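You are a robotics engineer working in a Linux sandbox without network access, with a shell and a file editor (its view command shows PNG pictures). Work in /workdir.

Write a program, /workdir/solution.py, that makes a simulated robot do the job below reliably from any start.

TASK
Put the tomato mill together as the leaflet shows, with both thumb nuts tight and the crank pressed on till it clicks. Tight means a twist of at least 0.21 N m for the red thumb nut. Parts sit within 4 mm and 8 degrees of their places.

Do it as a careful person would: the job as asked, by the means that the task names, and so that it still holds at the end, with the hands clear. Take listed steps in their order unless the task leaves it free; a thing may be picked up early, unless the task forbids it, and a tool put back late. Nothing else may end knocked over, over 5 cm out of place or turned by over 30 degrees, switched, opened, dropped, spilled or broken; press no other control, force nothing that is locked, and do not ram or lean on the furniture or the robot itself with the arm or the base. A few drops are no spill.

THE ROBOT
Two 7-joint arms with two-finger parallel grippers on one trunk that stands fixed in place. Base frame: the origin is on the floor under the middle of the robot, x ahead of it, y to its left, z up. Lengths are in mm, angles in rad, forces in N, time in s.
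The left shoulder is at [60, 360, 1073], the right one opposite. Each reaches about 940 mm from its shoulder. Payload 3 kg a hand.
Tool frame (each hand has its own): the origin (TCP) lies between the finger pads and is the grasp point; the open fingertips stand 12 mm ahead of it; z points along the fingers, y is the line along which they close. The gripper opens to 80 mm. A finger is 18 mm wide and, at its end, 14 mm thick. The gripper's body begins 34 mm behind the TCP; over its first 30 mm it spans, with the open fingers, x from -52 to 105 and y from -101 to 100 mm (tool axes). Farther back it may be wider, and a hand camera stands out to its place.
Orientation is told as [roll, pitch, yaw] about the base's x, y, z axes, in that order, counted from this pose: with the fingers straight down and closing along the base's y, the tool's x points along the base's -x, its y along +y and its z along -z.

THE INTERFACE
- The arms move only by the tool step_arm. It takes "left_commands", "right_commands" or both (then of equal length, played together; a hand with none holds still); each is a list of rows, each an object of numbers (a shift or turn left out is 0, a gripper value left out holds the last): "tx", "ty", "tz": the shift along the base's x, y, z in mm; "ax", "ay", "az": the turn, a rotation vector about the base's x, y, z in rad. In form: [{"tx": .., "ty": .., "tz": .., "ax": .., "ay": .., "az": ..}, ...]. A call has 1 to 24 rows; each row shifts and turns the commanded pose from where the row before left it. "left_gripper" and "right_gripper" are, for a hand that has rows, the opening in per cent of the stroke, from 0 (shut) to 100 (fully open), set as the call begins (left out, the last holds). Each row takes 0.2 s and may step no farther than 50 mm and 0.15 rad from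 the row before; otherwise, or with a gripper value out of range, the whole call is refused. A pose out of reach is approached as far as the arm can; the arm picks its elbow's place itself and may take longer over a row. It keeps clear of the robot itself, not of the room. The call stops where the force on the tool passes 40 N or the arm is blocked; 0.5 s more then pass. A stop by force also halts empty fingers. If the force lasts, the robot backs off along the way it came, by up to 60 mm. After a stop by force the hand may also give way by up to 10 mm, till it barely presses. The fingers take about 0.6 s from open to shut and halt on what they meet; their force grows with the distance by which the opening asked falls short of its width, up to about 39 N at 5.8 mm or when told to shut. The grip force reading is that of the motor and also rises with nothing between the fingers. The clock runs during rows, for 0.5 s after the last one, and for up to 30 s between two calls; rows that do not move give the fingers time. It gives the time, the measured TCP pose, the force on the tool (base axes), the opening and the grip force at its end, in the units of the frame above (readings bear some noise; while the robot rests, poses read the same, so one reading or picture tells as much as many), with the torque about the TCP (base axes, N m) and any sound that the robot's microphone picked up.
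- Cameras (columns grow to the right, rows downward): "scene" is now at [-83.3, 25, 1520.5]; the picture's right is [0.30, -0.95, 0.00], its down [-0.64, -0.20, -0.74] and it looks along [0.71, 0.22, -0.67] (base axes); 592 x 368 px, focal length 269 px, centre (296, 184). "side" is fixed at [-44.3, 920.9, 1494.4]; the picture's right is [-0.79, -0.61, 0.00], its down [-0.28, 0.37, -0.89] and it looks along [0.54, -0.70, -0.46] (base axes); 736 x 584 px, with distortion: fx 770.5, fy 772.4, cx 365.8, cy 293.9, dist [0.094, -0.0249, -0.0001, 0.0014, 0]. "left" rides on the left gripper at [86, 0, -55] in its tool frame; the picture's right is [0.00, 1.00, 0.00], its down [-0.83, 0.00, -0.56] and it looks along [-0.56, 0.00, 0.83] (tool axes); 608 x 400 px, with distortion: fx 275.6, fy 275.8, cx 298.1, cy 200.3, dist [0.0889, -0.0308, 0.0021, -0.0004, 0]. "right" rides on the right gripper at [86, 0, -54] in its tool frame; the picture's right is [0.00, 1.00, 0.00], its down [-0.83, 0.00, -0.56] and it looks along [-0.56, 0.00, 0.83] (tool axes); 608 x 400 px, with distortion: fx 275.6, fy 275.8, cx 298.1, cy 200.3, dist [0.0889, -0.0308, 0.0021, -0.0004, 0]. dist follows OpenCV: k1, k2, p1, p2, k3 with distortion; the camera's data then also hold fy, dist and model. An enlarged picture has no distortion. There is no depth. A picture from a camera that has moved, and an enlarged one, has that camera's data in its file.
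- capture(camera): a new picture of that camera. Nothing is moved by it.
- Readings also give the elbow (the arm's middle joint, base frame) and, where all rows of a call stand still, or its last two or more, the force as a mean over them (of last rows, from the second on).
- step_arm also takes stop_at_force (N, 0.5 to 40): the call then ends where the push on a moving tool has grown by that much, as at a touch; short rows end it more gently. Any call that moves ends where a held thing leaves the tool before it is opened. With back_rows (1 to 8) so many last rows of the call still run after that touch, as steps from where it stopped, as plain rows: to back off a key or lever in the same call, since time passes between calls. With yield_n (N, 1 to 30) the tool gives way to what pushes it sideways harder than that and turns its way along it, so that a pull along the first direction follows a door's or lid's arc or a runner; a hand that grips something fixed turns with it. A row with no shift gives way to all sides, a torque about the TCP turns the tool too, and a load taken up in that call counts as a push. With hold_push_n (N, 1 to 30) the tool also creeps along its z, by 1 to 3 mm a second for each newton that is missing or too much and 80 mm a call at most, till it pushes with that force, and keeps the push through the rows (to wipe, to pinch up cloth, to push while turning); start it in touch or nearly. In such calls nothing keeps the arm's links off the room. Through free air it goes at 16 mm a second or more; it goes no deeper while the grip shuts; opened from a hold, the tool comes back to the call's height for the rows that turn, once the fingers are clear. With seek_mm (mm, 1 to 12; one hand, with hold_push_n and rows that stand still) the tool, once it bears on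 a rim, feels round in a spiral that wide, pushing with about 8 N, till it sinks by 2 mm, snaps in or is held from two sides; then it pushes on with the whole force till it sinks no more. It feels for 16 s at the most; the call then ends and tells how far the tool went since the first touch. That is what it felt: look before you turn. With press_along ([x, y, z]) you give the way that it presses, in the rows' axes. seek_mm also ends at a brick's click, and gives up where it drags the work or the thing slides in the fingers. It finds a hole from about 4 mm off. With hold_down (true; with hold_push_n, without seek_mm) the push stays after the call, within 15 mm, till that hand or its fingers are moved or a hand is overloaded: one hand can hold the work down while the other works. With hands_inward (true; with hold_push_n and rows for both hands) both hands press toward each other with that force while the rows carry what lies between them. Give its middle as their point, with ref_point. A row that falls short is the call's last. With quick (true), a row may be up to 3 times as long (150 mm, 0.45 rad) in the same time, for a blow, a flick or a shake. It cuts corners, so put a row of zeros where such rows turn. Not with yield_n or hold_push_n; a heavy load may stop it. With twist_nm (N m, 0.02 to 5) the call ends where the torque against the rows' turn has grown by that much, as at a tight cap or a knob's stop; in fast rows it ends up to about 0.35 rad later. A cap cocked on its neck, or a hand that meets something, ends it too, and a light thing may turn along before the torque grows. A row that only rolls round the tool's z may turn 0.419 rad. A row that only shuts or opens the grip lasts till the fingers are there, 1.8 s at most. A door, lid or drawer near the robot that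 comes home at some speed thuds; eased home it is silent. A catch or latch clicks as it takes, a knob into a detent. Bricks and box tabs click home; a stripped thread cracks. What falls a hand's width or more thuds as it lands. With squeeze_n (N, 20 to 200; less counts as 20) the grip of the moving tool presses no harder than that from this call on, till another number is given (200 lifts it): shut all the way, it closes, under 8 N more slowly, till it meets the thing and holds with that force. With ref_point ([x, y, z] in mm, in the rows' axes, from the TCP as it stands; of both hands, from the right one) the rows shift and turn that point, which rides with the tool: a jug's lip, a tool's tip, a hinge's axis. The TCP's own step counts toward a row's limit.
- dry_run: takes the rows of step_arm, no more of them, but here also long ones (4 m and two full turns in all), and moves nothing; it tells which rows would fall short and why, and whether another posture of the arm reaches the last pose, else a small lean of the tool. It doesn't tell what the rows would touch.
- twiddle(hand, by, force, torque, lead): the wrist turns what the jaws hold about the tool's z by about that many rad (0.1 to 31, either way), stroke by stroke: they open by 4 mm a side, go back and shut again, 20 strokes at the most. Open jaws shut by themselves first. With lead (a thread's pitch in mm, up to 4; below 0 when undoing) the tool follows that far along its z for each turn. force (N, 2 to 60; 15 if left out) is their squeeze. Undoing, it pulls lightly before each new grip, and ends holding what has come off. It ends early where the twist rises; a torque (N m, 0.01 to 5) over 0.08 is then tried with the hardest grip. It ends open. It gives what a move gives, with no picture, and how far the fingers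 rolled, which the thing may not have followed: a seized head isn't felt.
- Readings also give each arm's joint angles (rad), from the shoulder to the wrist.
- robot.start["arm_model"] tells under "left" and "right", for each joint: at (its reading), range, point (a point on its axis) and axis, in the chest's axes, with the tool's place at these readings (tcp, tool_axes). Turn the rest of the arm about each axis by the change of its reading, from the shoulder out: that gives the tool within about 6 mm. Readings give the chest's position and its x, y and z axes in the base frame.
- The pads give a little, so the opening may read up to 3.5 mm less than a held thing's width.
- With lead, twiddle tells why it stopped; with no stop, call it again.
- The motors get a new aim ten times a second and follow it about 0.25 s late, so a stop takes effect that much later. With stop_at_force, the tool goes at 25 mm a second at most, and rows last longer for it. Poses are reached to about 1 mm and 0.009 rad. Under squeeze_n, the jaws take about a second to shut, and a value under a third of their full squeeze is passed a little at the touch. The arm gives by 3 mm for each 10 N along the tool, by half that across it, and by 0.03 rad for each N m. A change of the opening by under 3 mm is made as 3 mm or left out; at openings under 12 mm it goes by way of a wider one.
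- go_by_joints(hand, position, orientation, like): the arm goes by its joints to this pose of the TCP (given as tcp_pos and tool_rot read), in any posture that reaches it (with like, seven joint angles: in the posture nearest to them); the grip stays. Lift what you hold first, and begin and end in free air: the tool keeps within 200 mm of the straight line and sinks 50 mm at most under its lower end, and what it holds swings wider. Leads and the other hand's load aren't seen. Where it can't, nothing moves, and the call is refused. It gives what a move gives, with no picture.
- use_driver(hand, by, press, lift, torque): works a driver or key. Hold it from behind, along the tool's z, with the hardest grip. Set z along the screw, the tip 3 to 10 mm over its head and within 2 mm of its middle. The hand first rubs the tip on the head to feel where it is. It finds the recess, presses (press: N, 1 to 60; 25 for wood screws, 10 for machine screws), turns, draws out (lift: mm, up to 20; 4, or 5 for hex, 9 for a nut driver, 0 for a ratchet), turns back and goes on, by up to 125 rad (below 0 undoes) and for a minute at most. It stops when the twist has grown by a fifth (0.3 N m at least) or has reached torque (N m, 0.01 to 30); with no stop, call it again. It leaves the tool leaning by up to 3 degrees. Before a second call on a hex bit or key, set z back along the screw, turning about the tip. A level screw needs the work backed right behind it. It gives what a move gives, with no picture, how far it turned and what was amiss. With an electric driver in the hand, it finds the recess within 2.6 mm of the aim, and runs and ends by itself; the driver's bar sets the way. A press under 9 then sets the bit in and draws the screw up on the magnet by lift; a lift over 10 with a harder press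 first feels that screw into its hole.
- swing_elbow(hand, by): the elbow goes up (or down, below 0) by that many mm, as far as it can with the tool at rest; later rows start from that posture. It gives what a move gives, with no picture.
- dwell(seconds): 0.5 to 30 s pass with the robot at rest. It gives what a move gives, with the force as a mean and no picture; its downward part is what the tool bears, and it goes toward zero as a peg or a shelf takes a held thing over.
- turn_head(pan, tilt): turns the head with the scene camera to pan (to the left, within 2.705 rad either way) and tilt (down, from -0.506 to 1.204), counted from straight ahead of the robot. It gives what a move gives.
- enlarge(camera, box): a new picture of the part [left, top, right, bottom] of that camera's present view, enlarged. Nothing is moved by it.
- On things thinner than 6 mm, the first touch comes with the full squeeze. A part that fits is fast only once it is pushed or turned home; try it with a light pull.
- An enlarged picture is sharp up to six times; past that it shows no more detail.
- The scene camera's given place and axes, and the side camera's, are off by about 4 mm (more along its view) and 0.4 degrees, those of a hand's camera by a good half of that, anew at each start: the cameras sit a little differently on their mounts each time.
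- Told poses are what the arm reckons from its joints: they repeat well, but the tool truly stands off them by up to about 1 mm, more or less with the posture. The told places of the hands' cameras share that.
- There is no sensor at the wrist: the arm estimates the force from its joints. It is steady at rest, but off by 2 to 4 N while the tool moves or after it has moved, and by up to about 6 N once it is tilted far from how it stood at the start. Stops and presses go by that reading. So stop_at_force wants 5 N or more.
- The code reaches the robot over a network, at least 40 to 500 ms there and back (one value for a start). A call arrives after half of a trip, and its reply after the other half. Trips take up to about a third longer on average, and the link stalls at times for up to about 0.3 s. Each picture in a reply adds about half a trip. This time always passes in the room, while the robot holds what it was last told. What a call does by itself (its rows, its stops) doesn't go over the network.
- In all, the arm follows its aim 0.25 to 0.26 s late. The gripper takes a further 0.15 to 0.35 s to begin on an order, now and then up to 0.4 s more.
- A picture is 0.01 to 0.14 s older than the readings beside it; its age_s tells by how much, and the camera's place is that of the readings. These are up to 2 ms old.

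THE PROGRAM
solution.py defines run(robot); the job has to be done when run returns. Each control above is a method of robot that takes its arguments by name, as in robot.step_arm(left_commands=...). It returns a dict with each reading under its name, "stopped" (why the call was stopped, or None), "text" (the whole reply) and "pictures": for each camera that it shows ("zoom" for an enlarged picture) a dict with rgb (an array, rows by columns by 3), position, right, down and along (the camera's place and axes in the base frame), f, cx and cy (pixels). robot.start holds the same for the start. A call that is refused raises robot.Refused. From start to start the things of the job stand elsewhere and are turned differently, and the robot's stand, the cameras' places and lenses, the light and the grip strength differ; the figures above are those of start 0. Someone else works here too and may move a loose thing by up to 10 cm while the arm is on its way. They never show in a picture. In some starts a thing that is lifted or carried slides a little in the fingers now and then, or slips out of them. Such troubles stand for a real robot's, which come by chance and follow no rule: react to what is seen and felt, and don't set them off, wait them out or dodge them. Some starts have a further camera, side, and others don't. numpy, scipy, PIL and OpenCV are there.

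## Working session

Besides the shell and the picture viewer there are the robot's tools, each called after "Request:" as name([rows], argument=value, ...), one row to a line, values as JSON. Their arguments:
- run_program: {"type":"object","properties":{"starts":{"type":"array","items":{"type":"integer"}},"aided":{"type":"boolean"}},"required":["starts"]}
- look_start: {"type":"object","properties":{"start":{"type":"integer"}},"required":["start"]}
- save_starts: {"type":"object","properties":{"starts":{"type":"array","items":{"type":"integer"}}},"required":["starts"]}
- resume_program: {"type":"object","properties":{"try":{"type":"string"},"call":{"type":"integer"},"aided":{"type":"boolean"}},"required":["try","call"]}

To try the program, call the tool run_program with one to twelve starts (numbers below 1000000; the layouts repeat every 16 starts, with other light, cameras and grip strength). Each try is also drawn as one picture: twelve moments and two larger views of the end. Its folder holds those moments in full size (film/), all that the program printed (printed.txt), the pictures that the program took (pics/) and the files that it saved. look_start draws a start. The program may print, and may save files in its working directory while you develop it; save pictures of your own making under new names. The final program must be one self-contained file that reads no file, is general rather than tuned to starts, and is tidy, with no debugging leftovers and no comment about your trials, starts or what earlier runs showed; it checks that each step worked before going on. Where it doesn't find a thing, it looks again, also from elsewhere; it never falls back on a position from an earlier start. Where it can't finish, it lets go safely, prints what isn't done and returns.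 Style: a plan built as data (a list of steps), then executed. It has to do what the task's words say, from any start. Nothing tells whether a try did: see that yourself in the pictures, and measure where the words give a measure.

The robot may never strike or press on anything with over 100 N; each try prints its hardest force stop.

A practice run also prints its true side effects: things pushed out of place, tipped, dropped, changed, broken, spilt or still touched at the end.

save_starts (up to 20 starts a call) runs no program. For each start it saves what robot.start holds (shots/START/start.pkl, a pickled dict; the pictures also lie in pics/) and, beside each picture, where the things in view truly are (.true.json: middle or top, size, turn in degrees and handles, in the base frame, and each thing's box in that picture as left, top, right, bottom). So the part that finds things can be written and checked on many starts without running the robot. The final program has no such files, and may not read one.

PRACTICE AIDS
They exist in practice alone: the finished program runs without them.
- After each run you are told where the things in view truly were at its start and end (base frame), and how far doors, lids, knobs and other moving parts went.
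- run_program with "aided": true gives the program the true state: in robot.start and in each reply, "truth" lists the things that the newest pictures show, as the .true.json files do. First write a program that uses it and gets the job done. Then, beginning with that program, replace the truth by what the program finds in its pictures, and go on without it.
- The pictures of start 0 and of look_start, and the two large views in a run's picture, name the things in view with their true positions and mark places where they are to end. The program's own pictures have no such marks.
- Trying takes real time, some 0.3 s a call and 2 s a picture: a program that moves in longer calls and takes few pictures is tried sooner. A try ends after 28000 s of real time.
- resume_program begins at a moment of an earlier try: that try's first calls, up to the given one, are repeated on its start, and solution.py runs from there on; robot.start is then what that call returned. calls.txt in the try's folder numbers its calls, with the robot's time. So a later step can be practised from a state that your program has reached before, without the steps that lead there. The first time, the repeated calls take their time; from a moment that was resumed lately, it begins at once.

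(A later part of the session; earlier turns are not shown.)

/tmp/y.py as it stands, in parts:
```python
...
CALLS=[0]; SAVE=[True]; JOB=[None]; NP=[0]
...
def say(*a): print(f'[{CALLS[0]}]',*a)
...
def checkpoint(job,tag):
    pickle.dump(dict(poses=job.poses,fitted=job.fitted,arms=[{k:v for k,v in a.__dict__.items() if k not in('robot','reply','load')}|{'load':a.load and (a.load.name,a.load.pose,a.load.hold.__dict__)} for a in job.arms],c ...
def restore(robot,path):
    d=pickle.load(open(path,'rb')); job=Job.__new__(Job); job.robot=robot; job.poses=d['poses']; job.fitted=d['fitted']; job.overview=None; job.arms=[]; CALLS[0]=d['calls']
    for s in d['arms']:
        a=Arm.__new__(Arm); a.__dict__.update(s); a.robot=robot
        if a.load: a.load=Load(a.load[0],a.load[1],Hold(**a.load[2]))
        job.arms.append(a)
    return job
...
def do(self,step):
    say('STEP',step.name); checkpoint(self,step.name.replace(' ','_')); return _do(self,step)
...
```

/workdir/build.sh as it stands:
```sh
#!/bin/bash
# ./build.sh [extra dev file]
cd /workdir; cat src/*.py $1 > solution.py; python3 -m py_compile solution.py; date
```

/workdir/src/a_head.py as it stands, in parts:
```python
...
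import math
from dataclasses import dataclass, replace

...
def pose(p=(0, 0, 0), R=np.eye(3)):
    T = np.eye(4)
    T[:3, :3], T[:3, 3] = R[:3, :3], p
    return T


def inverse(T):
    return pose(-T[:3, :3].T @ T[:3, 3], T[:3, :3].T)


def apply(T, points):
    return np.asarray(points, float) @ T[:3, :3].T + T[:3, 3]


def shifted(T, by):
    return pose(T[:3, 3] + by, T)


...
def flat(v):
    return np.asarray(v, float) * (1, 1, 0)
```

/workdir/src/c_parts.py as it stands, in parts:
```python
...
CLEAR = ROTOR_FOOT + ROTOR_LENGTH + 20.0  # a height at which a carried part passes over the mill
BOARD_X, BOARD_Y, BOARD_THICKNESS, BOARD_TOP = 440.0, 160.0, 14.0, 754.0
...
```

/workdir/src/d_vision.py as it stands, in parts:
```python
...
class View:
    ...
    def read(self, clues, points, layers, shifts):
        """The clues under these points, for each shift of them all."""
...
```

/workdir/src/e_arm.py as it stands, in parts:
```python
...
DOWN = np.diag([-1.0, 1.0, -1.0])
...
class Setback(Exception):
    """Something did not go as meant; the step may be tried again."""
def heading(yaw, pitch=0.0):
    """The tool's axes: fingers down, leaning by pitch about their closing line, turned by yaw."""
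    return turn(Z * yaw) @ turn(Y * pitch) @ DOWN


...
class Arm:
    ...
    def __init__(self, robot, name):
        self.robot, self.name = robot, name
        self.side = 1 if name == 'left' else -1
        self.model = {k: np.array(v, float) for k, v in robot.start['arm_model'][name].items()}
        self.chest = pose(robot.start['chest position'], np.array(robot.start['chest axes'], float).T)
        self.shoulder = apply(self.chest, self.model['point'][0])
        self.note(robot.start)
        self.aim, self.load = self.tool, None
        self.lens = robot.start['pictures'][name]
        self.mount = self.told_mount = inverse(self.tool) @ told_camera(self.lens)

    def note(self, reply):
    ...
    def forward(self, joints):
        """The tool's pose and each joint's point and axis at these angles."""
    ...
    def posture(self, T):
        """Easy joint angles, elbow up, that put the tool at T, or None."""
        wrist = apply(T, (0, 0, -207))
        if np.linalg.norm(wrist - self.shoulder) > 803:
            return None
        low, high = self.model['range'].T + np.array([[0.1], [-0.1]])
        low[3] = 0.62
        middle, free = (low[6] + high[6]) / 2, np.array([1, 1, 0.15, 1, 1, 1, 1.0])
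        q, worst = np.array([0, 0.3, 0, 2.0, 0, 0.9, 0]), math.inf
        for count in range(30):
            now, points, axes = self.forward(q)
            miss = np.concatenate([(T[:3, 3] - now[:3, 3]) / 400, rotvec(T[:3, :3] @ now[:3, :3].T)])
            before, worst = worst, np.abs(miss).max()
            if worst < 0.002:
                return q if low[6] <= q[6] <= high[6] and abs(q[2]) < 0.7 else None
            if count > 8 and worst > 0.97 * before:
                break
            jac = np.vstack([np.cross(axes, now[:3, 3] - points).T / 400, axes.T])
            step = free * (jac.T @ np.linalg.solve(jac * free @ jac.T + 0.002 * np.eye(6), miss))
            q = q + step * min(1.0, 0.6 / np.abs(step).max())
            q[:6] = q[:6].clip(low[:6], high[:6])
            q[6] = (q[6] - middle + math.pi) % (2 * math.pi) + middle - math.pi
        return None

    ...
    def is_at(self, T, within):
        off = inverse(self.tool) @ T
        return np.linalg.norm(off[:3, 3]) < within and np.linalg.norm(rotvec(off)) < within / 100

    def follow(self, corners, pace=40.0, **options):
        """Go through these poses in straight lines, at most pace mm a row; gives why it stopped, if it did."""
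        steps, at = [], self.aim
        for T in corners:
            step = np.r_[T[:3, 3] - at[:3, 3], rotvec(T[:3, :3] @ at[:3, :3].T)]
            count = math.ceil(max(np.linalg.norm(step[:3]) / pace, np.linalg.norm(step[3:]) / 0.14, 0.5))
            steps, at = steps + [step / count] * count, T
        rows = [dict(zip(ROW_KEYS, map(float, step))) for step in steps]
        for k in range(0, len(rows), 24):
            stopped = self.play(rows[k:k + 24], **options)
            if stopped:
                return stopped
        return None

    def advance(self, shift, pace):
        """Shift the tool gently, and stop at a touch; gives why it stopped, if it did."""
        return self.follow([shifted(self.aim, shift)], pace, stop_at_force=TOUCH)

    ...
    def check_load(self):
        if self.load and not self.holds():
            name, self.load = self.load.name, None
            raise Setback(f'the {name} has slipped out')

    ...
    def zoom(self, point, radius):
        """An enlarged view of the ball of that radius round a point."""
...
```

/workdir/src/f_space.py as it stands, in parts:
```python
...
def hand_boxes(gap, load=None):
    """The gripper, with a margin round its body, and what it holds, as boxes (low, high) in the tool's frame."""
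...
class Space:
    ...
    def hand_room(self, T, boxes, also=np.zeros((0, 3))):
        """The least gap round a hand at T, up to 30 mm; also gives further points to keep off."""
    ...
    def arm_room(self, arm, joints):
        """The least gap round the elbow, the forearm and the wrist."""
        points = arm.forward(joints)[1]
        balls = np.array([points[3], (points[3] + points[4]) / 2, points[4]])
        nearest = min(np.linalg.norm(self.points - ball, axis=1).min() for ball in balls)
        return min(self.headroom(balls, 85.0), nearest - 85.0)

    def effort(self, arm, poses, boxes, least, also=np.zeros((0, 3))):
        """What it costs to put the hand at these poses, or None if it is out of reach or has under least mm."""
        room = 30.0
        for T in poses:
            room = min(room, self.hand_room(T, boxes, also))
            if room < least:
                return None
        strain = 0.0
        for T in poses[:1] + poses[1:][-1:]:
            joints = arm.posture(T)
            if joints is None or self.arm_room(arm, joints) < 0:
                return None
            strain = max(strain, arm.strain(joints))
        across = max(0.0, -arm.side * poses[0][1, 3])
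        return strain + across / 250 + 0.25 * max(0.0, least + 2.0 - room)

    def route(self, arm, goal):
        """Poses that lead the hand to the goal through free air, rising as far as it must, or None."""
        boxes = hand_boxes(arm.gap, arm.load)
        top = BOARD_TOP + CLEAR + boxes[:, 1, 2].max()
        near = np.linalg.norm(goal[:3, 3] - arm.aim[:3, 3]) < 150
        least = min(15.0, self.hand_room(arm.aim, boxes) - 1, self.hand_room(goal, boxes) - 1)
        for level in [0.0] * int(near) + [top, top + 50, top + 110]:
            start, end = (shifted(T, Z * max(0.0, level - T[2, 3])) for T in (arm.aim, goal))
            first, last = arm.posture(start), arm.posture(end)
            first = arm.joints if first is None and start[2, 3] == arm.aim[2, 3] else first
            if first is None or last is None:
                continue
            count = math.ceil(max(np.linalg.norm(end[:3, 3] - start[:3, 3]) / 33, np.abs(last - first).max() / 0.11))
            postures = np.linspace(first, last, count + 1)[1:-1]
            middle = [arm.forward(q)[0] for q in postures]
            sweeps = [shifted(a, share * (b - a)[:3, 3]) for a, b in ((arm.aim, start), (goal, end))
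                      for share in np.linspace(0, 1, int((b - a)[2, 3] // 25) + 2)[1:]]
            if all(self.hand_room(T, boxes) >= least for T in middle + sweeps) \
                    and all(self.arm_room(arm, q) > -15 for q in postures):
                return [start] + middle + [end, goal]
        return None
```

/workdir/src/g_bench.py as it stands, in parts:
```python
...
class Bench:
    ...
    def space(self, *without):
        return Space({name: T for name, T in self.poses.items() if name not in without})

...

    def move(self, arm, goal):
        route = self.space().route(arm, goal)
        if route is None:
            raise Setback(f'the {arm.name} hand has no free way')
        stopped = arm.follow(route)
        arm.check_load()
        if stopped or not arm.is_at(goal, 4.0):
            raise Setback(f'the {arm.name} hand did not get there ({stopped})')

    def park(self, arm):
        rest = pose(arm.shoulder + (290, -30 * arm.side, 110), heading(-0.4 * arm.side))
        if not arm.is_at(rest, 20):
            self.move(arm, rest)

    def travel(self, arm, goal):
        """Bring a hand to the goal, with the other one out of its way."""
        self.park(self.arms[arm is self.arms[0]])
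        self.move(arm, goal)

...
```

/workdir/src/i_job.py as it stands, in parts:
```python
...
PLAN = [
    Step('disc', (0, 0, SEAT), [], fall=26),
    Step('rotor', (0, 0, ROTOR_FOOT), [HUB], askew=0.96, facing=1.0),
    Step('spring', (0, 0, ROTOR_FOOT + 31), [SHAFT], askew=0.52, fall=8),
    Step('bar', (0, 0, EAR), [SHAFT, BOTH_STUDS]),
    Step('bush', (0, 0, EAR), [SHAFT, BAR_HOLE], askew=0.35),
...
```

Request:
run_program(starts=[27])

```text
start 27: the program ran to its end; ended at 199 s after 107 calls; force stops 0; side effects: none; picture: runs/015_start27/film.png
truly, at the start (base frame, mm): tomato mill bowl middle [492.0, -31.0, 829.0], turned -91.0 degrees; sieve disc middle [346.0, 247.0, 763.0], turned 94.0 degrees; mill rotor middle [690.0, 355.0, 786.0], turned 85.0 degrees; short spring middle [369.0, 148.0, 771.0], turned 122.0 degrees; cross bar middle [581.0, -333.0, 764.0], turned -91.0 degrees; bearing bush middle [538.0, 385.0, 761.0], turned 175.0 degrees; red thumb nut middle [464.0, -202.0, 762.0], turned 63.0 degrees; red thumb nut middle [456.0, -295.0, 762.0], turned -14.0 degrees; mill crank middle [489.0, -404.0, 767.0], turned 155.0 degrees; leaflet middle [833.0, -260.0, 873.0], turned -93.0 degrees; grey prep board middle [486.0, -31.0, 754.0], turned -91.0 degrees
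truly, at the end (base frame, mm): tomato mill bowl middle [492.0, -31.0, 829.0], turned -91.0 degrees; sieve disc middle [346.0, 247.0, 763.0], turned 94.0 degrees; mill rotor middle [690.0, 355.0, 786.0], turned 85.0 degrees; short spring middle [369.0, 148.0, 771.0], turned 122.0 degrees; cross bar middle [581.0, -333.0, 764.0], turned -91.0 degrees; bearing bush middle [538.0, 385.0, 761.0], turned 175.0 degrees; red thumb nut middle [464.0, -202.0, 762.0], turned 63.0 degrees; red thumb nut middle [456.0, -295.0, 762.0], turned -14.0 degrees; mill crank middle [489.0, -404.0, 767.0], turned 155.0 degrees; grey prep board middle [486.0, -31.0, 754.0], turned -91.0 degrees; leaflet middle [833.0, -260.0, 873.0], turned -93.0 degrees
 2.52 -0.92] nominal [-0.03 -0.18 -0.01] elbow [88.0, 585.1, 1308.1]
[89] l [520. 408. 960.] lean 0 yaw -90 [ 1.45 -1.07 -1.44  2.39 -1.12] nominal [-0.12 -0.09  0.02] elbow [109.0, 639.2, 1235.9]
[90]   id 0.19 rotor [540.1 372.6 738.3] tilt 24.1 yaw 61.5
[91] l [683. 384. 963.] lean 0 yaw -92 [ 2.   -1.08 -1.68  1.81 -1.11] nominal [-0.09  0.34  0.05] elbow [250.9, 584.2, 1214.0]
[93] l [651. 353. 963.] lean 0 yaw -1 [ 1.97 -0.84 -1.76  1.97 -0.92] nominal [0.01 0.25 0.  ] elbow [231.0, 555.0, 1270.9]
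[94]   id 0.74 rotor [673.4 361.6 740.7] tilt 23.2 yaw 85.0
[95] l [370. 145. 880.] lean 0 yaw 34 [ 1.89 -0.46 -1.44  2.74 -0.82] nominal [ 0.54 -0.11  0.07] elbow [178.0, 457.1, 1361.0]
[97] l [369. 147. 880.] lean 0 yaw -57 [ 1.95 -0.77 -1.52  2.7  -1.12] nominal [ 0.52 -0.12  0.09] elbow [218.2, 531.1, 1302.0]
[98]   id 0.69 spring [369.7 147.3 753.6] tilt 0.0 yaw -4.0
[99] l [542. 386. 867.] lean 0 yaw -43 [ 1.67 -0.95 -1.75  2.35 -1.2 ] nominal [-0.07  0.17  0.02] elbow [168.1, 615.8, 1245.0]
[101] l [542. 389. 867.] lean 0 yaw 49 [ 1.74 -0.71 -1.84  2.38 -1.01] nominal [-0.03  0.17 -0.03] elbow [175.0, 567.0, 1298.2]
[102]   id 0.61 bush [538.5 384.9 753.5] tilt 0.0 yaw 0.2
[103] l [ 450.  250. 1060.] lean 0 yaw -0 [ 1.49 -0.91 -1.04  2.48 -0.78] nominal [ 0.24 -0.42  0.03] elbow [112.0, 587.9, 1300.9]
2.9000000000000057 time: 189.8
left_tcp_pos: [449.5, 250.1, 1060.0]
left_tool_rot: [-0.002, -0.002, -0.002]
left_force: [0.1, 1.1, 2.3]
left_wrist_torque: [-0.13, -0.01, [ 450.  250. 1060.] lean 0 yaw -0 [ 0.24 -0.42  0.04  2.54  0.02  1.03  0.26] [ 0.24 -0.42  0.03  2.54  0.02  1.03  0.26]
2.5999999999999943 time: 192.4
left_tcp_pos: [700.4, 300.2, 1059.2]
left_tool_rot: [0.003, -0.002, 1.501]
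left_force: [0.3, 0.1, -0.2]
left_wrist_torque: [-0.17, 0.01, 0 [ 700.  300. 1059.] lean 0 yaw 86 [ 0.09  0.3   0.    1.7  -0.    1.15  1.59] [ 0.12  0.3  -0.04  1.7   0.01  1.14  1.59]
3.4000000000000057 time: 195.8
left_tcp_pos: [349.6, 329.9, 1180.3]
left_tool_rot: [0.0, -0.002, -0.402]
left_force: [2.2, 0.9, -0.1]
left_wrist_torque: [-0.02, 0.15, 0. [ 350.  330. 1180.] lean 0 yaw -23 [ 0.09 -0.87  0.01  2.53  0.01  1.48 -0.31] [ 0.08 -0.86  0.01  2.53  0.01  1.48 -0.31]
3.0999999999999943 time: 198.9
left_tcp_pos: [599.9, -100.4, 999.7]
left_tool_rot: [-0.003, 0.0, -2.002]
left_force: [-0.1, 0.8, 0.6]
left_wrist_torque: [-0.12, -0.01, 0 [ 600. -100. 1000.] lean 0 yaw -115 [ 0.59  0.57  0.15  1.44 -0.09  1.14 -1.25] [ 0.61  0.57  0.12  1.45 -0.07  1.13 -1.25]
```

```bash
cd /workdir && head -48 runs/015_start27/printed.txt | cut -c1-170
```

```text
[11] l [ 353.  224. 1199.] lean 3 yaw -9 [ 0.64 -0.73 -0.15  2.39 -0.08] nominal [ 0.34 -0.72  0.06] elbow [-53.2, 458.9, 1363.0]
[22] r [ 341. -285. 1198.] lean 3 yaw 9 [ 0.14 -0.83  0.08  2.45  0.06] nominal [ 0.2  -0.82  0.04] elbow [-116.9, -378.9, 1346.9]
[33] l [ 350.  330. 1183.] lean 0 yaw -23 [ 0.6  -0.93 -0.33  2.51 -0.26] nominal [ 0.08 -0.86  0.01] elbow [-95.0, 499.8, 1324.2]
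[34] r [ 468.  -21. 1045.] lean 0 yaw -36 [ 0.08 -0.03  0.61  2.17  0.02] nominal [ 0.62 -0.02  0.08] elbow [115.0, -307.9, 1391.1]
[36] r [ 485. -112. 1045.] lean 0 yaw 56 [ 0.1  -0.15  0.42  2.3   0.07] nominal [ 0.44 -0.14  0.08] elbow [85.1, -324.1, 1397.0]
[37]   id 0.85 bowl [520.3 -31.4 754.8] tilt 0.2 yaw -90.7
[38] r [ 350. -330. 1183.] lean 0 yaw 23 [-0.09 -0.87  0.13  2.52  0.1 ] nominal [ 0.08 -0.86  0.01] elbow [-128.0, -331.0, 1338.0]
[39] l [ 537.   34. 1066.] lean 0 yaw -103 [ 1.08  0.1  -0.5   1.97  0.05] nominal [0.5  0.09 0.1 ] elbow [144.0, 286.0, 1380.0]
[43] l [ 512.  -70. 1085.] lean 17u yaw -103 [ 1.25  0.36 -0.49  1.58 -0.1 ] nominal [0.74 0.33 0.11] elbow [153.9, 202.0, 1343.1]
[45] l [ 460.   21. 1058.] lean 0 yaw -40 [ 1.25 -0.06 -0.54  2.17 -0.04] nominal [ 0.61 -0.06  0.09] elbow [116.1, 325.0, 1393.1]
[47] l [ 557.  -15. 1085.] lean 17u yaw 23 [ 1.12  0.4  -0.66  1.56  0.47] nominal [0.52 0.33 0.06] elbow [186.0, 217.9, 1339.1]
[49] l [ 458.  -57. 1067.] lean 0 yaw 23 [ 1.43  0.11 -0.64  1.97  0.07] nominal [0.72 0.09 0.09] elbow [122.9, 268.1, 1379.9]
[50]   cal 5 [-0.01  0.13 -0.05] [ 0.18 -0.06  0.33] bowl [520.9 -32.8 754.3] tilt 0.2 yaw -91.1
[51] l [ 350.  330. 1183.] lean 0 yaw -23 [ 1.09 -1.13 -0.58  2.48 -0.53] nominal [ 0.08 -0.86  0.01] elbow [-19.1, 609.1, 1268.9]
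[52] r [ 455.    3. 1065.] lean 0 yaw -27 [-0.22 -0.05  0.95  2.12  0.04] nominal [ 0.66 -0.03  0.09] elbow [105.9, -302.0, 1391.0]
[56] r [ 550.  -47. 1086.] lean 17u yaw -27 [-0.34  0.29  0.92  1.77  0.03] nominal [0.45 0.19 0.05] elbow [213.0, -344.0, 1360.9]
[58] r [ 451.  -81. 1057.] lean 0 yaw 36 [-0.31 -0.29  0.88  2.31  0.26] nominal [ 0.53 -0.19  0.08] elbow [39.0, -287.0, 1390.9]
[60] r [ 516.    2. 1086.] lean 17u yaw 99 [-0.15  0.34  1.02  1.74 -0.52] nominal [0.66 0.19 0.1 ] elbow [215.0, -312.0, 1355.9]
[62] r [ 532. -104. 1066.] lean 0 yaw 99 [-0.57 -0.05  1.06  2.11  0.05] nominal [ 0.41 -0.03  0.09] elbow [119.8, -313.0, 1391.0]
[63]   cal 5 [ 0.05  0.01 -0.  ] [-0.05  0.14 -0.  ] bowl [520.5 -30.8 753.9] tilt 0.1 yaw -90.8
[64] r [ 545. -381.  971.] lean 0 yaw 49 [-0.78 -0.06  0.73  2.4   0.06] nominal [-0.06 -0.05  0.02] elbow [129.0, -351.0, 1392.0]
[66] r [ 540. -288.  971.] lean 0 yaw -43 [-0.86 -0.09  1.    2.4   0.11] nominal [ 0.15 -0.05 -0.  ] elbow [124.2, -326.9, 1392.1]
[67]   id 0.88 bar [ 581.5 -332.3  761.1] tilt 0.0 yaw 89.2
[68] r [ 350. -330. 1183.] lean 0 yaw 23 [-0.37 -0.92  0.31  2.52  0.25] nominal [ 0.08 -0.86  0.01] elbow [-120.9, -263.0, 1327.0]
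[69] l [344. 252. 999.] lean 14u yaw -67 [ 1.44 -0.92 -0.93  2.72 -0.77] nominal [ 0.39 -0.57  0.06] elbow [95.9, 589.0, 1304.0]
[71] l [342. 244. 999.] lean 14u yaw 24 [ 1.13 -0.82 -0.84  2.77 -0.41] nominal [ 0.27 -0.57  0.03] elbow [32.7, 560.1, 1329.0]
[72]   id 0.82 disc [346.9 246.  751.9] tilt 0.0 yaw -0.2
[73] l [ 350.  330. 1183.] lean 0 yaw -23 [ 1.16 -1.17 -0.61  2.47 -0.57] nominal [ 0.08 -0.86  0.01] elbow [-1.9, 621.8, 1258.1]
[74] r [ 465. -411.  906.] lean 0 yaw 17 [-0.59 -0.12  0.48  2.69  0.1 ] nominal [-0.12 -0.11 -0.01] elbow [110.1, -347.1, 1395.0]
[76] r [ 482. -380.  906.] lean 0 yaw -75 [-0.66 -0.09  0.62  2.65  0.09] nominal [-0.01 -0.07 -0.03] elbow [120.0, -346.1, 1394.0]
[77]   id 0.76 crank [ 509.4 -436.8  764.8] tilt 83.0 yaw 155.6
[78] r [ 453. -295.  870.] lean 0 yaw 9 [-0.46 -0.03  0.63  2.73  0.03] nominal [ 0.14 -0.02  0.02] elbow [134.0, -342.1, 1390.9]
[80] r [ 461. -300.  870.] lean 0 yaw 101 [-0.41 -0.01  0.55  2.71  0.01] nominal [ 0.1  -0.01  0.05] elbow [139.8, -346.8, 1389.2]
[81]   id 0.77 nut [ 455.8 -294.4  754.7] tilt 0.0 yaw -57.3
[82] r [ 464. -204.  870.] lean 0 yaw 44 [-0.24  0.07  0.59  2.62 -0.09] nominal [0.31 0.06 0.06] elbow [157.9, -336.2, 1384.0]
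[84] r [ 442. -172.  927.] lean 0 yaw -47 [-0.18 -0.14  0.66  2.62  0.14] nominal [ 0.42 -0.12  0.04] elbow [89.1, -314.1, 1395.1]
[85]   id 0.64 nut [ 464.3 -201.2  753.8] tilt 0.0 yaw -2.0
[86] r [ 350. -330. 1183.] lean 0 yaw 23 [ 0.02 -0.87  0.06  2.52  0.04] nominal [ 0.08 -0.86  0.01] elbow [-127.0, -359.0, 1340.9]
[87] l [490. 376. 960.] lean 0 yaw 2 [ 1.33 -0.79 -1.35  2.52 -0.92] nominal [-0.03 -0.18 -0.01] elbow [88.0, 585.1, 1308.1]
[89] l [520. 408. 960.] lean 0 yaw -90 [ 1.45 -1.07 -1.44  2.39 -1.12] nominal [-0.12 -0.09  0.02] elbow [109.0, 639.2, 1235.9]
[90]   id 0.19 rotor [540.1 372.6 738.3] tilt 24.1 yaw 61.5
[91] l [683. 384. 963.] lean 0 yaw -92 [ 2.   -1.08 -1.68  1.81 -1.11] nominal [-0.09  0.34  0.05] elbow [250.9, 584.2, 1214.0]
[93] l [651. 353. 963.] lean 0 yaw -1 [ 1.97 -0.84 -1.76  1.97 -0.92] nominal [0.01 0.25 0.  ] elbow [231.0, 555.0, 1270.9]
[94]   id 0.74 rotor [673.4 361.6 740.7] tilt 23.2 yaw 85.0
[95] l [370. 145. 880.] lean 0 yaw 34 [ 1.89 -0.46 -1.44  2.74 -0.82] nominal [ 0.54 -0.11  0.07] elbow [178.0, 457.1, 1361.0]
[97] l [369. 147. 880.] lean 0 yaw -57 [ 1.95 -0.77 -1.52  2.7  -1.12] nominal [ 0.52 -0.12  0.09] elbow [218.2, 531.1, 1302.0]
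[98]   id 0.69 spring [369.7 147.3 753.6] tilt 0.0 yaw -4.0
[99] l [542. 386. 867.] lean 0 yaw -43 [ 1.67 -0.95 -1.75  2.35 -1.2 ] nominal [-0.07  0.17  0.02] elbow [168.1, 615.8, 1245.0]
```

```bash
cd /workdir && python3 - <<'E'
def sub(f,a,b,n=1):
    s=open(f).read(); assert a in s,(f,a); open(f,'w').write(s.replace(a,b) if n==0 else s.replace(a,b,n))
sub('src/e_arm.py',"        low[3] = 0.62\n","        low[3], high[3] = 0.62, high[3] + 0.07\n")
sub('src/e_arm.py',"        self.note(robot.start)\n","        self.rest = pose(self.shoulder + (260, 0, 120), heading(-0.4 * self.side))\n        self.note(robot.start)\n")
sub('src/e_arm.py','''    def advance(''','''    def swing_to(self, T, joints):
        """Go to pose T by the joints, into that posture; gives why it stopped, if it did."""
        angles = Rotation.from_matrix(T[:3, :3] @ DOWN).as_euler('xyz')
        reply = self.note(self.robot.go_by_joints(hand=self.name, position=T[:3, 3].tolist(),
                                                  orientation=angles.tolist(), like=joints.tolist()))
        self.aim = T if self.is_at(T, 4.0) else self.tool
        return reply['stopped']

    def advance(''')
sub('src/f_space.py','''        room = 30.0
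        for T in poses:
''','''        room = 30.0
        if np.linalg.norm(flat(poses[0][:3, 3] - arm.rest[:3, 3] * (1, -1, 1))) < 270:
            return None
        for T in poses:
''')
s=open('src/f_space.py').read()
a=s.index('    def route(')
s=s[:a]+'''    def route(self, arm, goal):
        """A way to the goal through free air, rising as far as it must: its poses and the posture at its end."""
        boxes = hand_boxes(arm.gap, arm.load)
        top = BOARD_TOP + CLEAR + boxes[:, 1, 2].max()
        near = np.linalg.norm(goal[:3, 3] - arm.aim[:3, 3]) < 150
        least = min(15.0, self.hand_room(arm.aim, boxes) - 1, self.hand_room(goal, boxes) - 1)
        for level in [0.0] * int(near) + [top, top + 50, top + 110]:
            start, end = (shifted(T, Z * max(0.0, level - T[2, 3])) for T in (arm.aim, goal))
            first, last = arm.joints if start[2, 3] == arm.aim[2, 3] else arm.posture(start), arm.posture(end)
            if first is None or last is None:
                continue
            count = math.ceil(max(np.linalg.norm(end[:3, 3] - start[:3, 3]) / 33, np.abs(last - first).max() / 0.11))
            postures = np.linspace(first, last, count + 1)[1:-1]
            middle = [arm.forward(q)[0] for q in postures]
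            sweeps = [shifted(a, share * (b - a)[:3, 3]) for a, b in ((arm.aim, start), (goal, end))
                      for share in np.linspace(0, 1, int((b - a)[2, 3] // 25) + 2)[1:]]
            if all(self.hand_room(T, boxes) >= least for T in middle + sweeps) \\
                    and all(self.arm_room(arm, q) > -15 for q in postures):
                return [start] + middle + [end], last if level else None
        raise Setback(f'the {arm.name} hand has no free way')


'''
open('src/f_space.py','w').write(s)
s=open('src/g_bench.py').read()
a=s.index('    def move('); b=s.index('    def travel(')
s=s[:a]+'''    def move(self, arm, goal):
        """Bring a hand to the goal; long ways go by the joints, which keeps the elbow up."""
        way, joints = self.space().route(arm, goal)
        stopped = None
        if joints is not None:
            with suppress(self.robot.Refused):
                stopped = arm.follow(way[:1]) or arm.swing_to(way[-1], joints)
                way = []
        stopped = stopped or arm.follow(way + [goal])
        arm.check_load()
        if stopped or not arm.is_at(goal, 4.0):
            raise Setback(f'the {arm.name} hand did not get there ({stopped})')

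    def park(self, arm):
        if not arm.is_at(arm.rest, 20):
            self.move(arm, arm.rest)

'''+s[b:]
open('src/g_bench.py','w').write(s)
sub('src/a_head.py','from dataclasses','from contextlib import suppress\nfrom dataclasses')
sub('src/e_arm.py',"np.linalg.norm(step[3:]) / 0.14, 0.5))\n            steps, at = steps + [step / count] * count, T","np.linalg.norm(step[3:]) / 0.14))\n            if np.abs(step).max() > 1e-6:\n                steps, at = steps + [step / count] * count, T")
E
./build.sh dev/x_log.py
```

```text
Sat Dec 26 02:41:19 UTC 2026
```

Request:
run_program(starts=[11])

```text
start 11: the program ran to its end; ended at 640 s after 388 calls; force stops 0; side effects: mill nut1 is still touched; picture: runs/016_start11/film.png
truly, at the start (base frame, mm): tomato mill bowl middle [492.0, -31.0, 829.0], turned -91.0 degrees; sieve disc middle [346.0, 247.0, 763.0], turned 94.0 degrees; mill rotor middle [690.0, 355.0, 786.0], turned 85.0 degrees; short spring middle [369.0, 148.0, 771.0], turned 122.0 degrees; cross bar middle [581.0, -333.0, 764.0], turned -91.0 degrees; bearing bush middle [538.0, 385.0, 761.0], turned 175.0 degrees; red thumb nut middle [464.0, -202.0, 762.0], turned 63.0 degrees; red thumb nut middle [456.0, -295.0, 762.0], turned -14.0 degrees; mill crank middle [489.0, -404.0, 767.0], turned 155.0 degrees; grey prep board middle [486.0, -31.0, 754.0], turned -91.0 degrees
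truly, at the end (base frame, mm): tomato mill bowl middle [492.0, -31.0, 829.0], turned -91.0 degrees; sieve disc middle [520.0, -31.0, 825.0], turned 123.0 degrees; mill rotor middle [521.0, -33.0, 871.0], turned -91.0 degrees; short spring middle [522.0, -32.0, 871.0], turned -56.0 degrees; cross bar middle [521.0, -31.0, 891.0], turned -91.0 degrees; bearing bush middle [521.0, -32.0, 896.0], turned -111.0 degrees; red thumb nut middle [464.0, -202.0, 762.0], turned 63.0 degrees; red thumb nut middle [523.0, 77.0, 915.0], turned -28.0 degrees; mill crank middle [489.0, -404.0, 767.0], turned 155.0 degrees; grey prep board middle [486.0, -31.0, 754.0], turned -91.0 degrees
01  0.35  0.22]
[278]    sight_load 0.82 n1 d [-0.32  0.04 -0.68] r [-0.02  0.28  0.2 ]
[279]    confirm 0.78 n1 d [-0.01 -0.33 -0.16] r [ 0.    0.03 -0.03]
[290]    let_go bar [ -1.2  -0.1 135. ] tilt 0.4 yaw 179.8 F [-1.6  1.   2. ] gap 26.0
[298]   id 0.82 bar [521.9 -31.5 888.1] tilt 0.0 yaw 88.9
[298] STEP bush
[305]   id 0.75 bush [536.7 384.6 755.1] tilt 0.0 yaw 1.1
[305] MOVE bush left c0.2 ask 0 [537. 385. 774.] lean 0 yaw -165 -> FIT [521. -32. 907.] lean 0 yaw -92 0.4s
[310]   id 0.73 bowl [519.9 -32.3 754.2] tilt 0.2 yaw -90.9
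[320]    sight_marks 0.48 n3 d [-0.49  0.5   0.64] r [-0.05  0.3  -0.22]
[320]    sight_marks 0.51 n3 d [0.22 0.58 1.28] r [0.07 0.18 0.12]
[324]    confirm 0.93 n1 d [ 0.1  -0.45 -0.17] r [ 0.23 -0.29  0.05]
[336]    sight_load 0.87 n1 d [1.35 0.07 0.51] r [ 0.07  0.18 -0.02]
[336]    sight_load 0.87 n1 d [1.46 0.06 0.45] r [0.04 0.26 0.01]
[337]    confirm 0.69 n1 d [-0.39 -0.78 -0.19] r [-0.   -0.01 -0.02]
[344]    let_go bush [ -0.7   0.7 135.1] tilt 0.2 yaw 165.4 F [-2.6  0.5  2.5] gap 22.7
[351]   id 0.68 bush [521.1 -32.1 888. ] tilt 0.0 yaw 158.7
[351] STEP first nut
[356]   id 0.76 nut [ 456.3 -294.9  753.5] tilt 0.0 yaw -1.6
[356] MOVE first nut right c0.8 ask 0 [ 456. -295.  769.] lean 0 yaw 15 -> FIT [522.  77. 909.] lean 0 yaw 1 0.8s
[361]   id 0.80 bowl [521.7 -31.7 753.9] tilt 0.1 yaw -91.0
[368]    sight_marks 0.52 n3 d [-0.13 -0.04 -0.42] r [ 0.01  0.01 -0.04]
[373]    confirm 0.80 n1 d [-0.66 -0.01  0.61] r [-0.13 -0.07  0.17]
[382]    sight_load 0.77 n1 d [-0.18  0.06 -0.49] r [0.06 0.19 0.06]
[382]    sight_load 0.77 n1 d [-0.07  0.01 -0.57] r [ 0.12  0.36 -0.04]
[383]    confirm 0.69 n1 d [-0.28 -0.09 -0.11] r [0.02 0.03 0.02]
Traceback (most recent call last):
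  File "solution.py", line 1602, in run
    try: _run(Proxy(robot))
         ~~~~^^^^^^^^^^^^^^
  File "solution.py", line 1527, in run
    job.do(step)
    ~~~~~~^^^^^^
  File "solution.py", line 1594, in do
    say('STEP',step.name); checkpoint(self,step.name.replace(' ','_')); return _do(self,step)
                                                                               ~~~^^^^^^^^^^^
  File "solution.py", line 1481, in do
    self.mount(step, move)
    ~~~~~~~~~~^^^^^^^^^^^^
  File "solution.py", line 1437, in mount
    step.finish(self, arm, pose(seat + fall * up, R))
    ~~~~~~~~~~~^^^^^^^^^^^^^^^^^^^^^^^^^^^^^^^^^^^^^^
  File "solution.py", line 1460, in screw_down
    raise NotImplementedError
NotImplementedError
[388] end cpu 76
```

```bash
cd /workdir && sed -n 13,75p runs/016_start11/printed.txt | cut -c1-170; ls runs/016_start11/*.jpg | wc -l; cat dev/mont.py
```

```text
[108] STEP disc
[113]   id 0.83 disc [345.2 246.3 751.7] tilt 0.0 yaw -0.2
[113] MOVE disc left c2.4 ask 0 [345. 246. 773.] lean 0 yaw -165 -> FIT [521. -32. 858.] lean 0 yaw -136 0.7s
[117]   id 0.79 bowl [519.3 -32.2 754.1] tilt 0.3 yaw -91.1
[121]    confirm 0.82 n1 d [-1.94 -0.99  0.66] r [-0.11 -0.19  0.01]
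[129]    sight_load 0.68 n1 d [ 1.27  0.62 -0.69] r [ 0.14  0.64 -0.04]
[129]    sight_load 0.72 n1 d [ 3.21  0.05 -1.36] r [ 0.03  0.34 -0.01]
[130]    confirm 0.80 n1 d [ 0.07 -0.52  0.23] r [-0.01 -0.04  0.  ]
[137]    let_go disc [ 0.5  0.1 82. ] tilt 0.4 yaw 120.3 F [-0.3 -1.5 -0.7] gap 21.1
[145]   id 0.85 disc [521.4 -31.1 814.2] tilt 0.0 yaw 0.1
[145] STEP rotor
[151]   id 0.77 rotor [671.7 362.1 740.9] tilt 23.3 yaw 84.8
[151] MOVE rotor left c0.4 ask 0 [700. 349. 814.] lean 23u yaw -25 -> FIT [520. -33. 901.] lean 0 yaw 157 1.2s
[155]   id 0.77 bowl [519.5 -32.4 754.3] tilt 0.2 yaw -91.1
[166]    sight_marks 0.45 n3 d [-1.66 -0.73  3.11] r [-0.07 -0.01 -0.18]
[171]    confirm 0.81 n1 d [ 0.55 -0.04  0.18] r [-0.09  0.09  0.1 ]
[183]    sight_load 0.75 n1 d [-0.33  0.09 -0.26] r [ 0.13 -0.13 -0.08]
[183]    sight_load 0.74 n1 d [-0.77  0.09 -0.52] r [ 0.13  0.32 -0.18]
[184]    confirm 0.79 n1 d [-0.3   0.34  0.14] r [-0.01 -0.03 -0.  ]
[191]    let_go rotor [-0.7  0.8 68. ] tilt 0.1 yaw 0.4 F [-1.7 -1.9  0.9] gap 7.7
[199]   id 0.87 rotor [520.8 -32.2 821.5] tilt 0.2 yaw -90.6
[199] STEP spring
[206]   id 0.67 spring [367.9 147.2 754.7] tilt 0.0 yaw 4.1
[206] MOVE spring left c1.0 ask 0 [368. 147. 792.] lean 0 yaw -150 -> FIT [520. -33. 891.] lean 0 yaw 25 1.1s
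[211]   id 0.76 bowl [519.6 -32.2 754.1] tilt 0.2 yaw -91.0
[217]    sight_marks 0.61 n3 d [-1.83  0.11  1.78] r [-0.13  0.14  0.13]
[221]    confirm 0.78 n1 d [-0.92 -0.79 -0.53] r [0.09 0.56 0.23]
[229]    sight_load 0.66 n1 d [0.45 0.05 1.03] r [-0.6  -1.21  0.06]
[229]    sight_load 0.54 n1 d [3.76 0.09 4.7 ] r [ -0.76 -11.22  -0.13]
[230]    confirm 0.73 n1 d [ 0.56  0.5  -0.02] r [-0.04  0.02  0.  ]
[232]    * step_arm {'stop_at_force': 6.0} left [519.7, -32.7, 959.0] F [-2.3, -0.4, 2.8] M [0.06, -0.25, 0.08] gap 16.1 {'stopped': "stopped in row 7 (left hand): the fo
[233]    * step_arm {'hold_push_n': 8.0, 'seek_mm': 3.0, 'press_along': [-0.0, 0.0, -1.0]} left [521.8, -33.5, 892.2] F [-1.5, -0.1, 1.8] M [0.05, -0.1, 0.12] gap 16.1 {'
[233]    let_go spring [ 0.5  0.2 98.9] tilt 2.6 yaw -90.3 F [-1.5 -0.1  1.8] gap 16.1
[241]   id 0.76 spring [522.7 -32.2 852.7] tilt 0.0 yaw -2.9
[241] STEP bar
[245]   id 0.91 bar [ 581.9 -333.1  760.8] tilt 0.0 yaw 88.9
[245] MOVE bar right c0.0 ask 0 [ 582. -333.  770.] lean 0 yaw 89 -> FIT [520. -33. 898.] lean 0 yaw 89 0.1s
[249]   id 0.81 bowl [521.6 -31.9 754. ] tilt 0.1 yaw -91.0
[262]    sight_marks 0.73 n3 d [-0.93 -0.51  0.25] r [ 0.14  0.12 -0.09]
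[262]    sight_marks 0.52 n5 d [-0.14  0.41 -0.07] r [-0.1  0.1 -0.2]
[266]    confirm 0.95 n1 d [-0.06  0.24  0.52] r [ 0.12 -0.    0.07]
[278]    sight_load 0.83 n1 d [-0.33  0.04 -0.67] r [-0.01  0.35  0.22]
[278]    sight_load 0.82 n1 d [-0.32  0.04 -0.68] r [-0.02  0.28  0.2 ]
[279]    confirm 0.78 n1 d [-0.01 -0.33 -0.16] r [ 0.    0.03 -0.03]
[290]    let_go bar [ -1.2  -0.1 135. ] tilt 0.4 yaw 179.8 F [-1.6  1.   2. ] gap 26.0
[298]   id 0.82 bar [521.9 -31.5 888.1] tilt 0.0 yaw 88.9
[298] STEP bush
[305]   id 0.75 bush [536.7 384.6 755.1] tilt 0.0 yaw 1.1
[305] MOVE bush left c0.2 ask 0 [537. 385. 774.] lean 0 yaw -165 -> FIT [521. -32. 907.] lean 0 yaw -92 0.4s
[310]   id 0.73 bowl [519.9 -32.3 754.2] tilt 0.2 yaw -90.9
[320]    sight_marks 0.48 n3 d [-0.49  0.5   0.64] r [-0.05  0.3  -0.22]
[320]    sight_marks 0.51 n3 d [0.22 0.58 1.28] r [0.07 0.18 0.12]
[324]    confirm 0.93 n1 d [ 0.1  -0.45 -0.17] r [ 0.23 -0.29  0.05]
[336]    sight_load 0.87 n1 d [1.35 0.07 0.51] r [ 0.07  0.18 -0.02]
[336]    sight_load 0.87 n1 d [1.46 0.06 0.45] r [0.04 0.26 0.01]
[337]    confirm 0.69 n1 d [-0.39 -0.78 -0.19] r [-0.   -0.01 -0.02]
[344]    let_go bush [ -0.7   0.7 135.1] tilt 0.2 yaw 165.4 F [-2.6  0.5  2.5] gap 22.7
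[351]   id 0.68 bush [521.1 -32.1 888. ] tilt 0.0 yaw 158.7
[351] STEP first nut
[356]   id 0.76 nut [ 456.3 -294.9  753.5] tilt 0.0 yaw -1.6
[356] MOVE first nut right c0.8 ask 0 [ 456. -295.  769.] lean 0 yaw 15 -> FIT [522.  77. 909.] lean 0 yaw 1 0.8s
[361]   id 0.80 bowl [521.7 -31.7 753.9] tilt 0.1 yaw -91.0
[368]    sight_marks 0.52 n3 d [-0.13 -0.04 -0.42] r [ 0.01  0.01 -0.04]
32
import sys,glob
from PIL import Image, ImageDraw
d=sys.argv[1]; cols=int(sys.argv[2]); rot=int(sys.argv[3]); names=sys.argv[4:]
ims=[Image.open(f'{d}/{n}.png').convert('RGB').rotate(rot) for n in names]
w=max(i.width for i in ims); h=max(i.height for i in ims)
W=Image.new('RGB',(w*cols,h*((len(ims)+cols-1)//cols)))
for i,im in enumerate(ims):
    ImageDraw.Draw(im).text((3,3),names[i],fill=(255,255,0)); W.paste(im,(w*(i%cols),h*(i//cols)))
W.save('/tmp/a.png')
```

View /workdir/runs/016_start11/film.png

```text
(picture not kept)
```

```bash
cd /workdir && cat > dev/ov.py <<'E'
import sys,glob,cv2,numpy as np
d=sys.argv[1]; ims=[]
for pat in sys.argv[2:]:
    for f in sorted(glob.glob(f'/workdir/runs/{d}*/o*{pat}*.jpg')):
        im=cv2.imread(f)
        for y in range(0,im.shape[0],400):
            for x in range(0,im.shape[1],608):
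                t=im[y:y+400,x:x+608].copy()
                if t.max()>30: cv2.putText(t,f.split('/')[-1][:-4],(3,14),0,0.5,(0,255,255),1,cv2.LINE_AA); ims.append(t)
cols=3 if len(ims)>4 else 2
while len(ims)%cols: ims.append(ims[0]*0)
W=np.vstack([np.hstack(ims[k:k+cols]) for k in range(0,len(ims),cols)])
cv2.imwrite('/tmp/a.png',W)
E
python3 dev/ov.py 016 0166 0217 0221 0229
```

```text
(no output)
```

View /tmp/a.png

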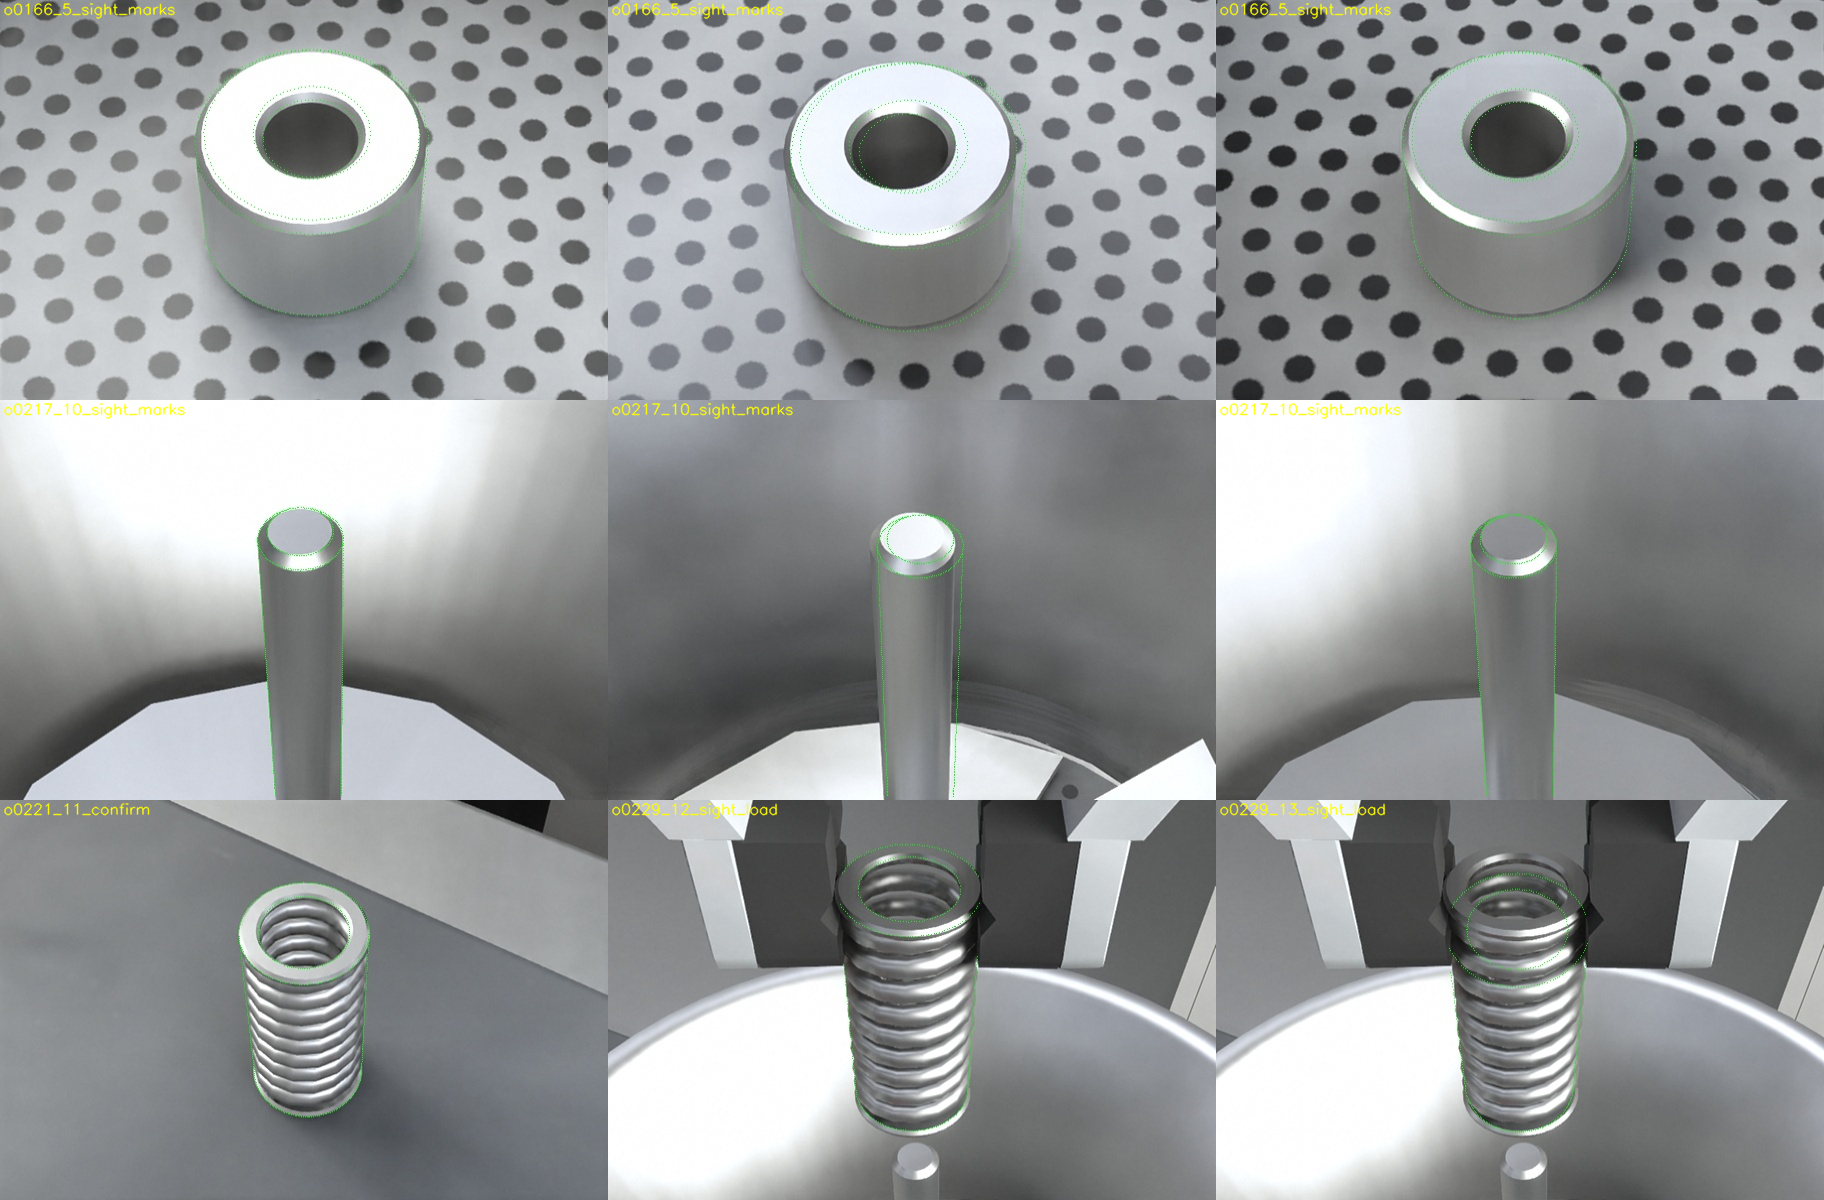

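```bash
cd /workdir && cat >> dev/x_log.py <<'E'
def snap(arm,tag,point=None,radius=25):
    v=arm.zoom(apply(arm.tool,(0,0,8)) if point is None else point,radius); cv2.imwrite(f'o{CALLS[0]:04d}_{tag}.jpg',cv2.resize(v.rgb,(608,400))[::-1,::-1,::-1]); return v
E
cat > /tmp/x.py <<'E'
def screw(self,arm,T):
    checkpoint(self,'screw'); snap(arm,'a')
    def where(t): say(t,(inverse(self.poses['bowl'])@arm.tool)[:3,3],'F',arm.force,'gap',arm.gap,arm.reply['text'].split('head pan')[-1][:500])
    where('start')
    for k in range(8):
        arm.advance(-1.0*Z,1.0); where('down')
        if arm.force[2]>6: break
    snap(arm,'b'); checkpoint(self,'screw2')
    for k in range(4):
        arm.note(self.robot.twiddle(hand=arm.name,by=12.0,lead=1.0,torque=0.3)); where('tw'); snap(arm,'c')
    raise Setback('end')
for s in PLAN:
    if s.name.endswith('nut'): s.finish=screw
def _run(robot):
    j=restore(robot,'/workdir/runs/016_start11/cp_351_first_nut.pkl'); j.do(PLAN[5])
E
cat dev/x_log.py /tmp/x.py > /tmp/y.py; ./build.sh /tmp/y.py
```

```text
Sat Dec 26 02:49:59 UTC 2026
```

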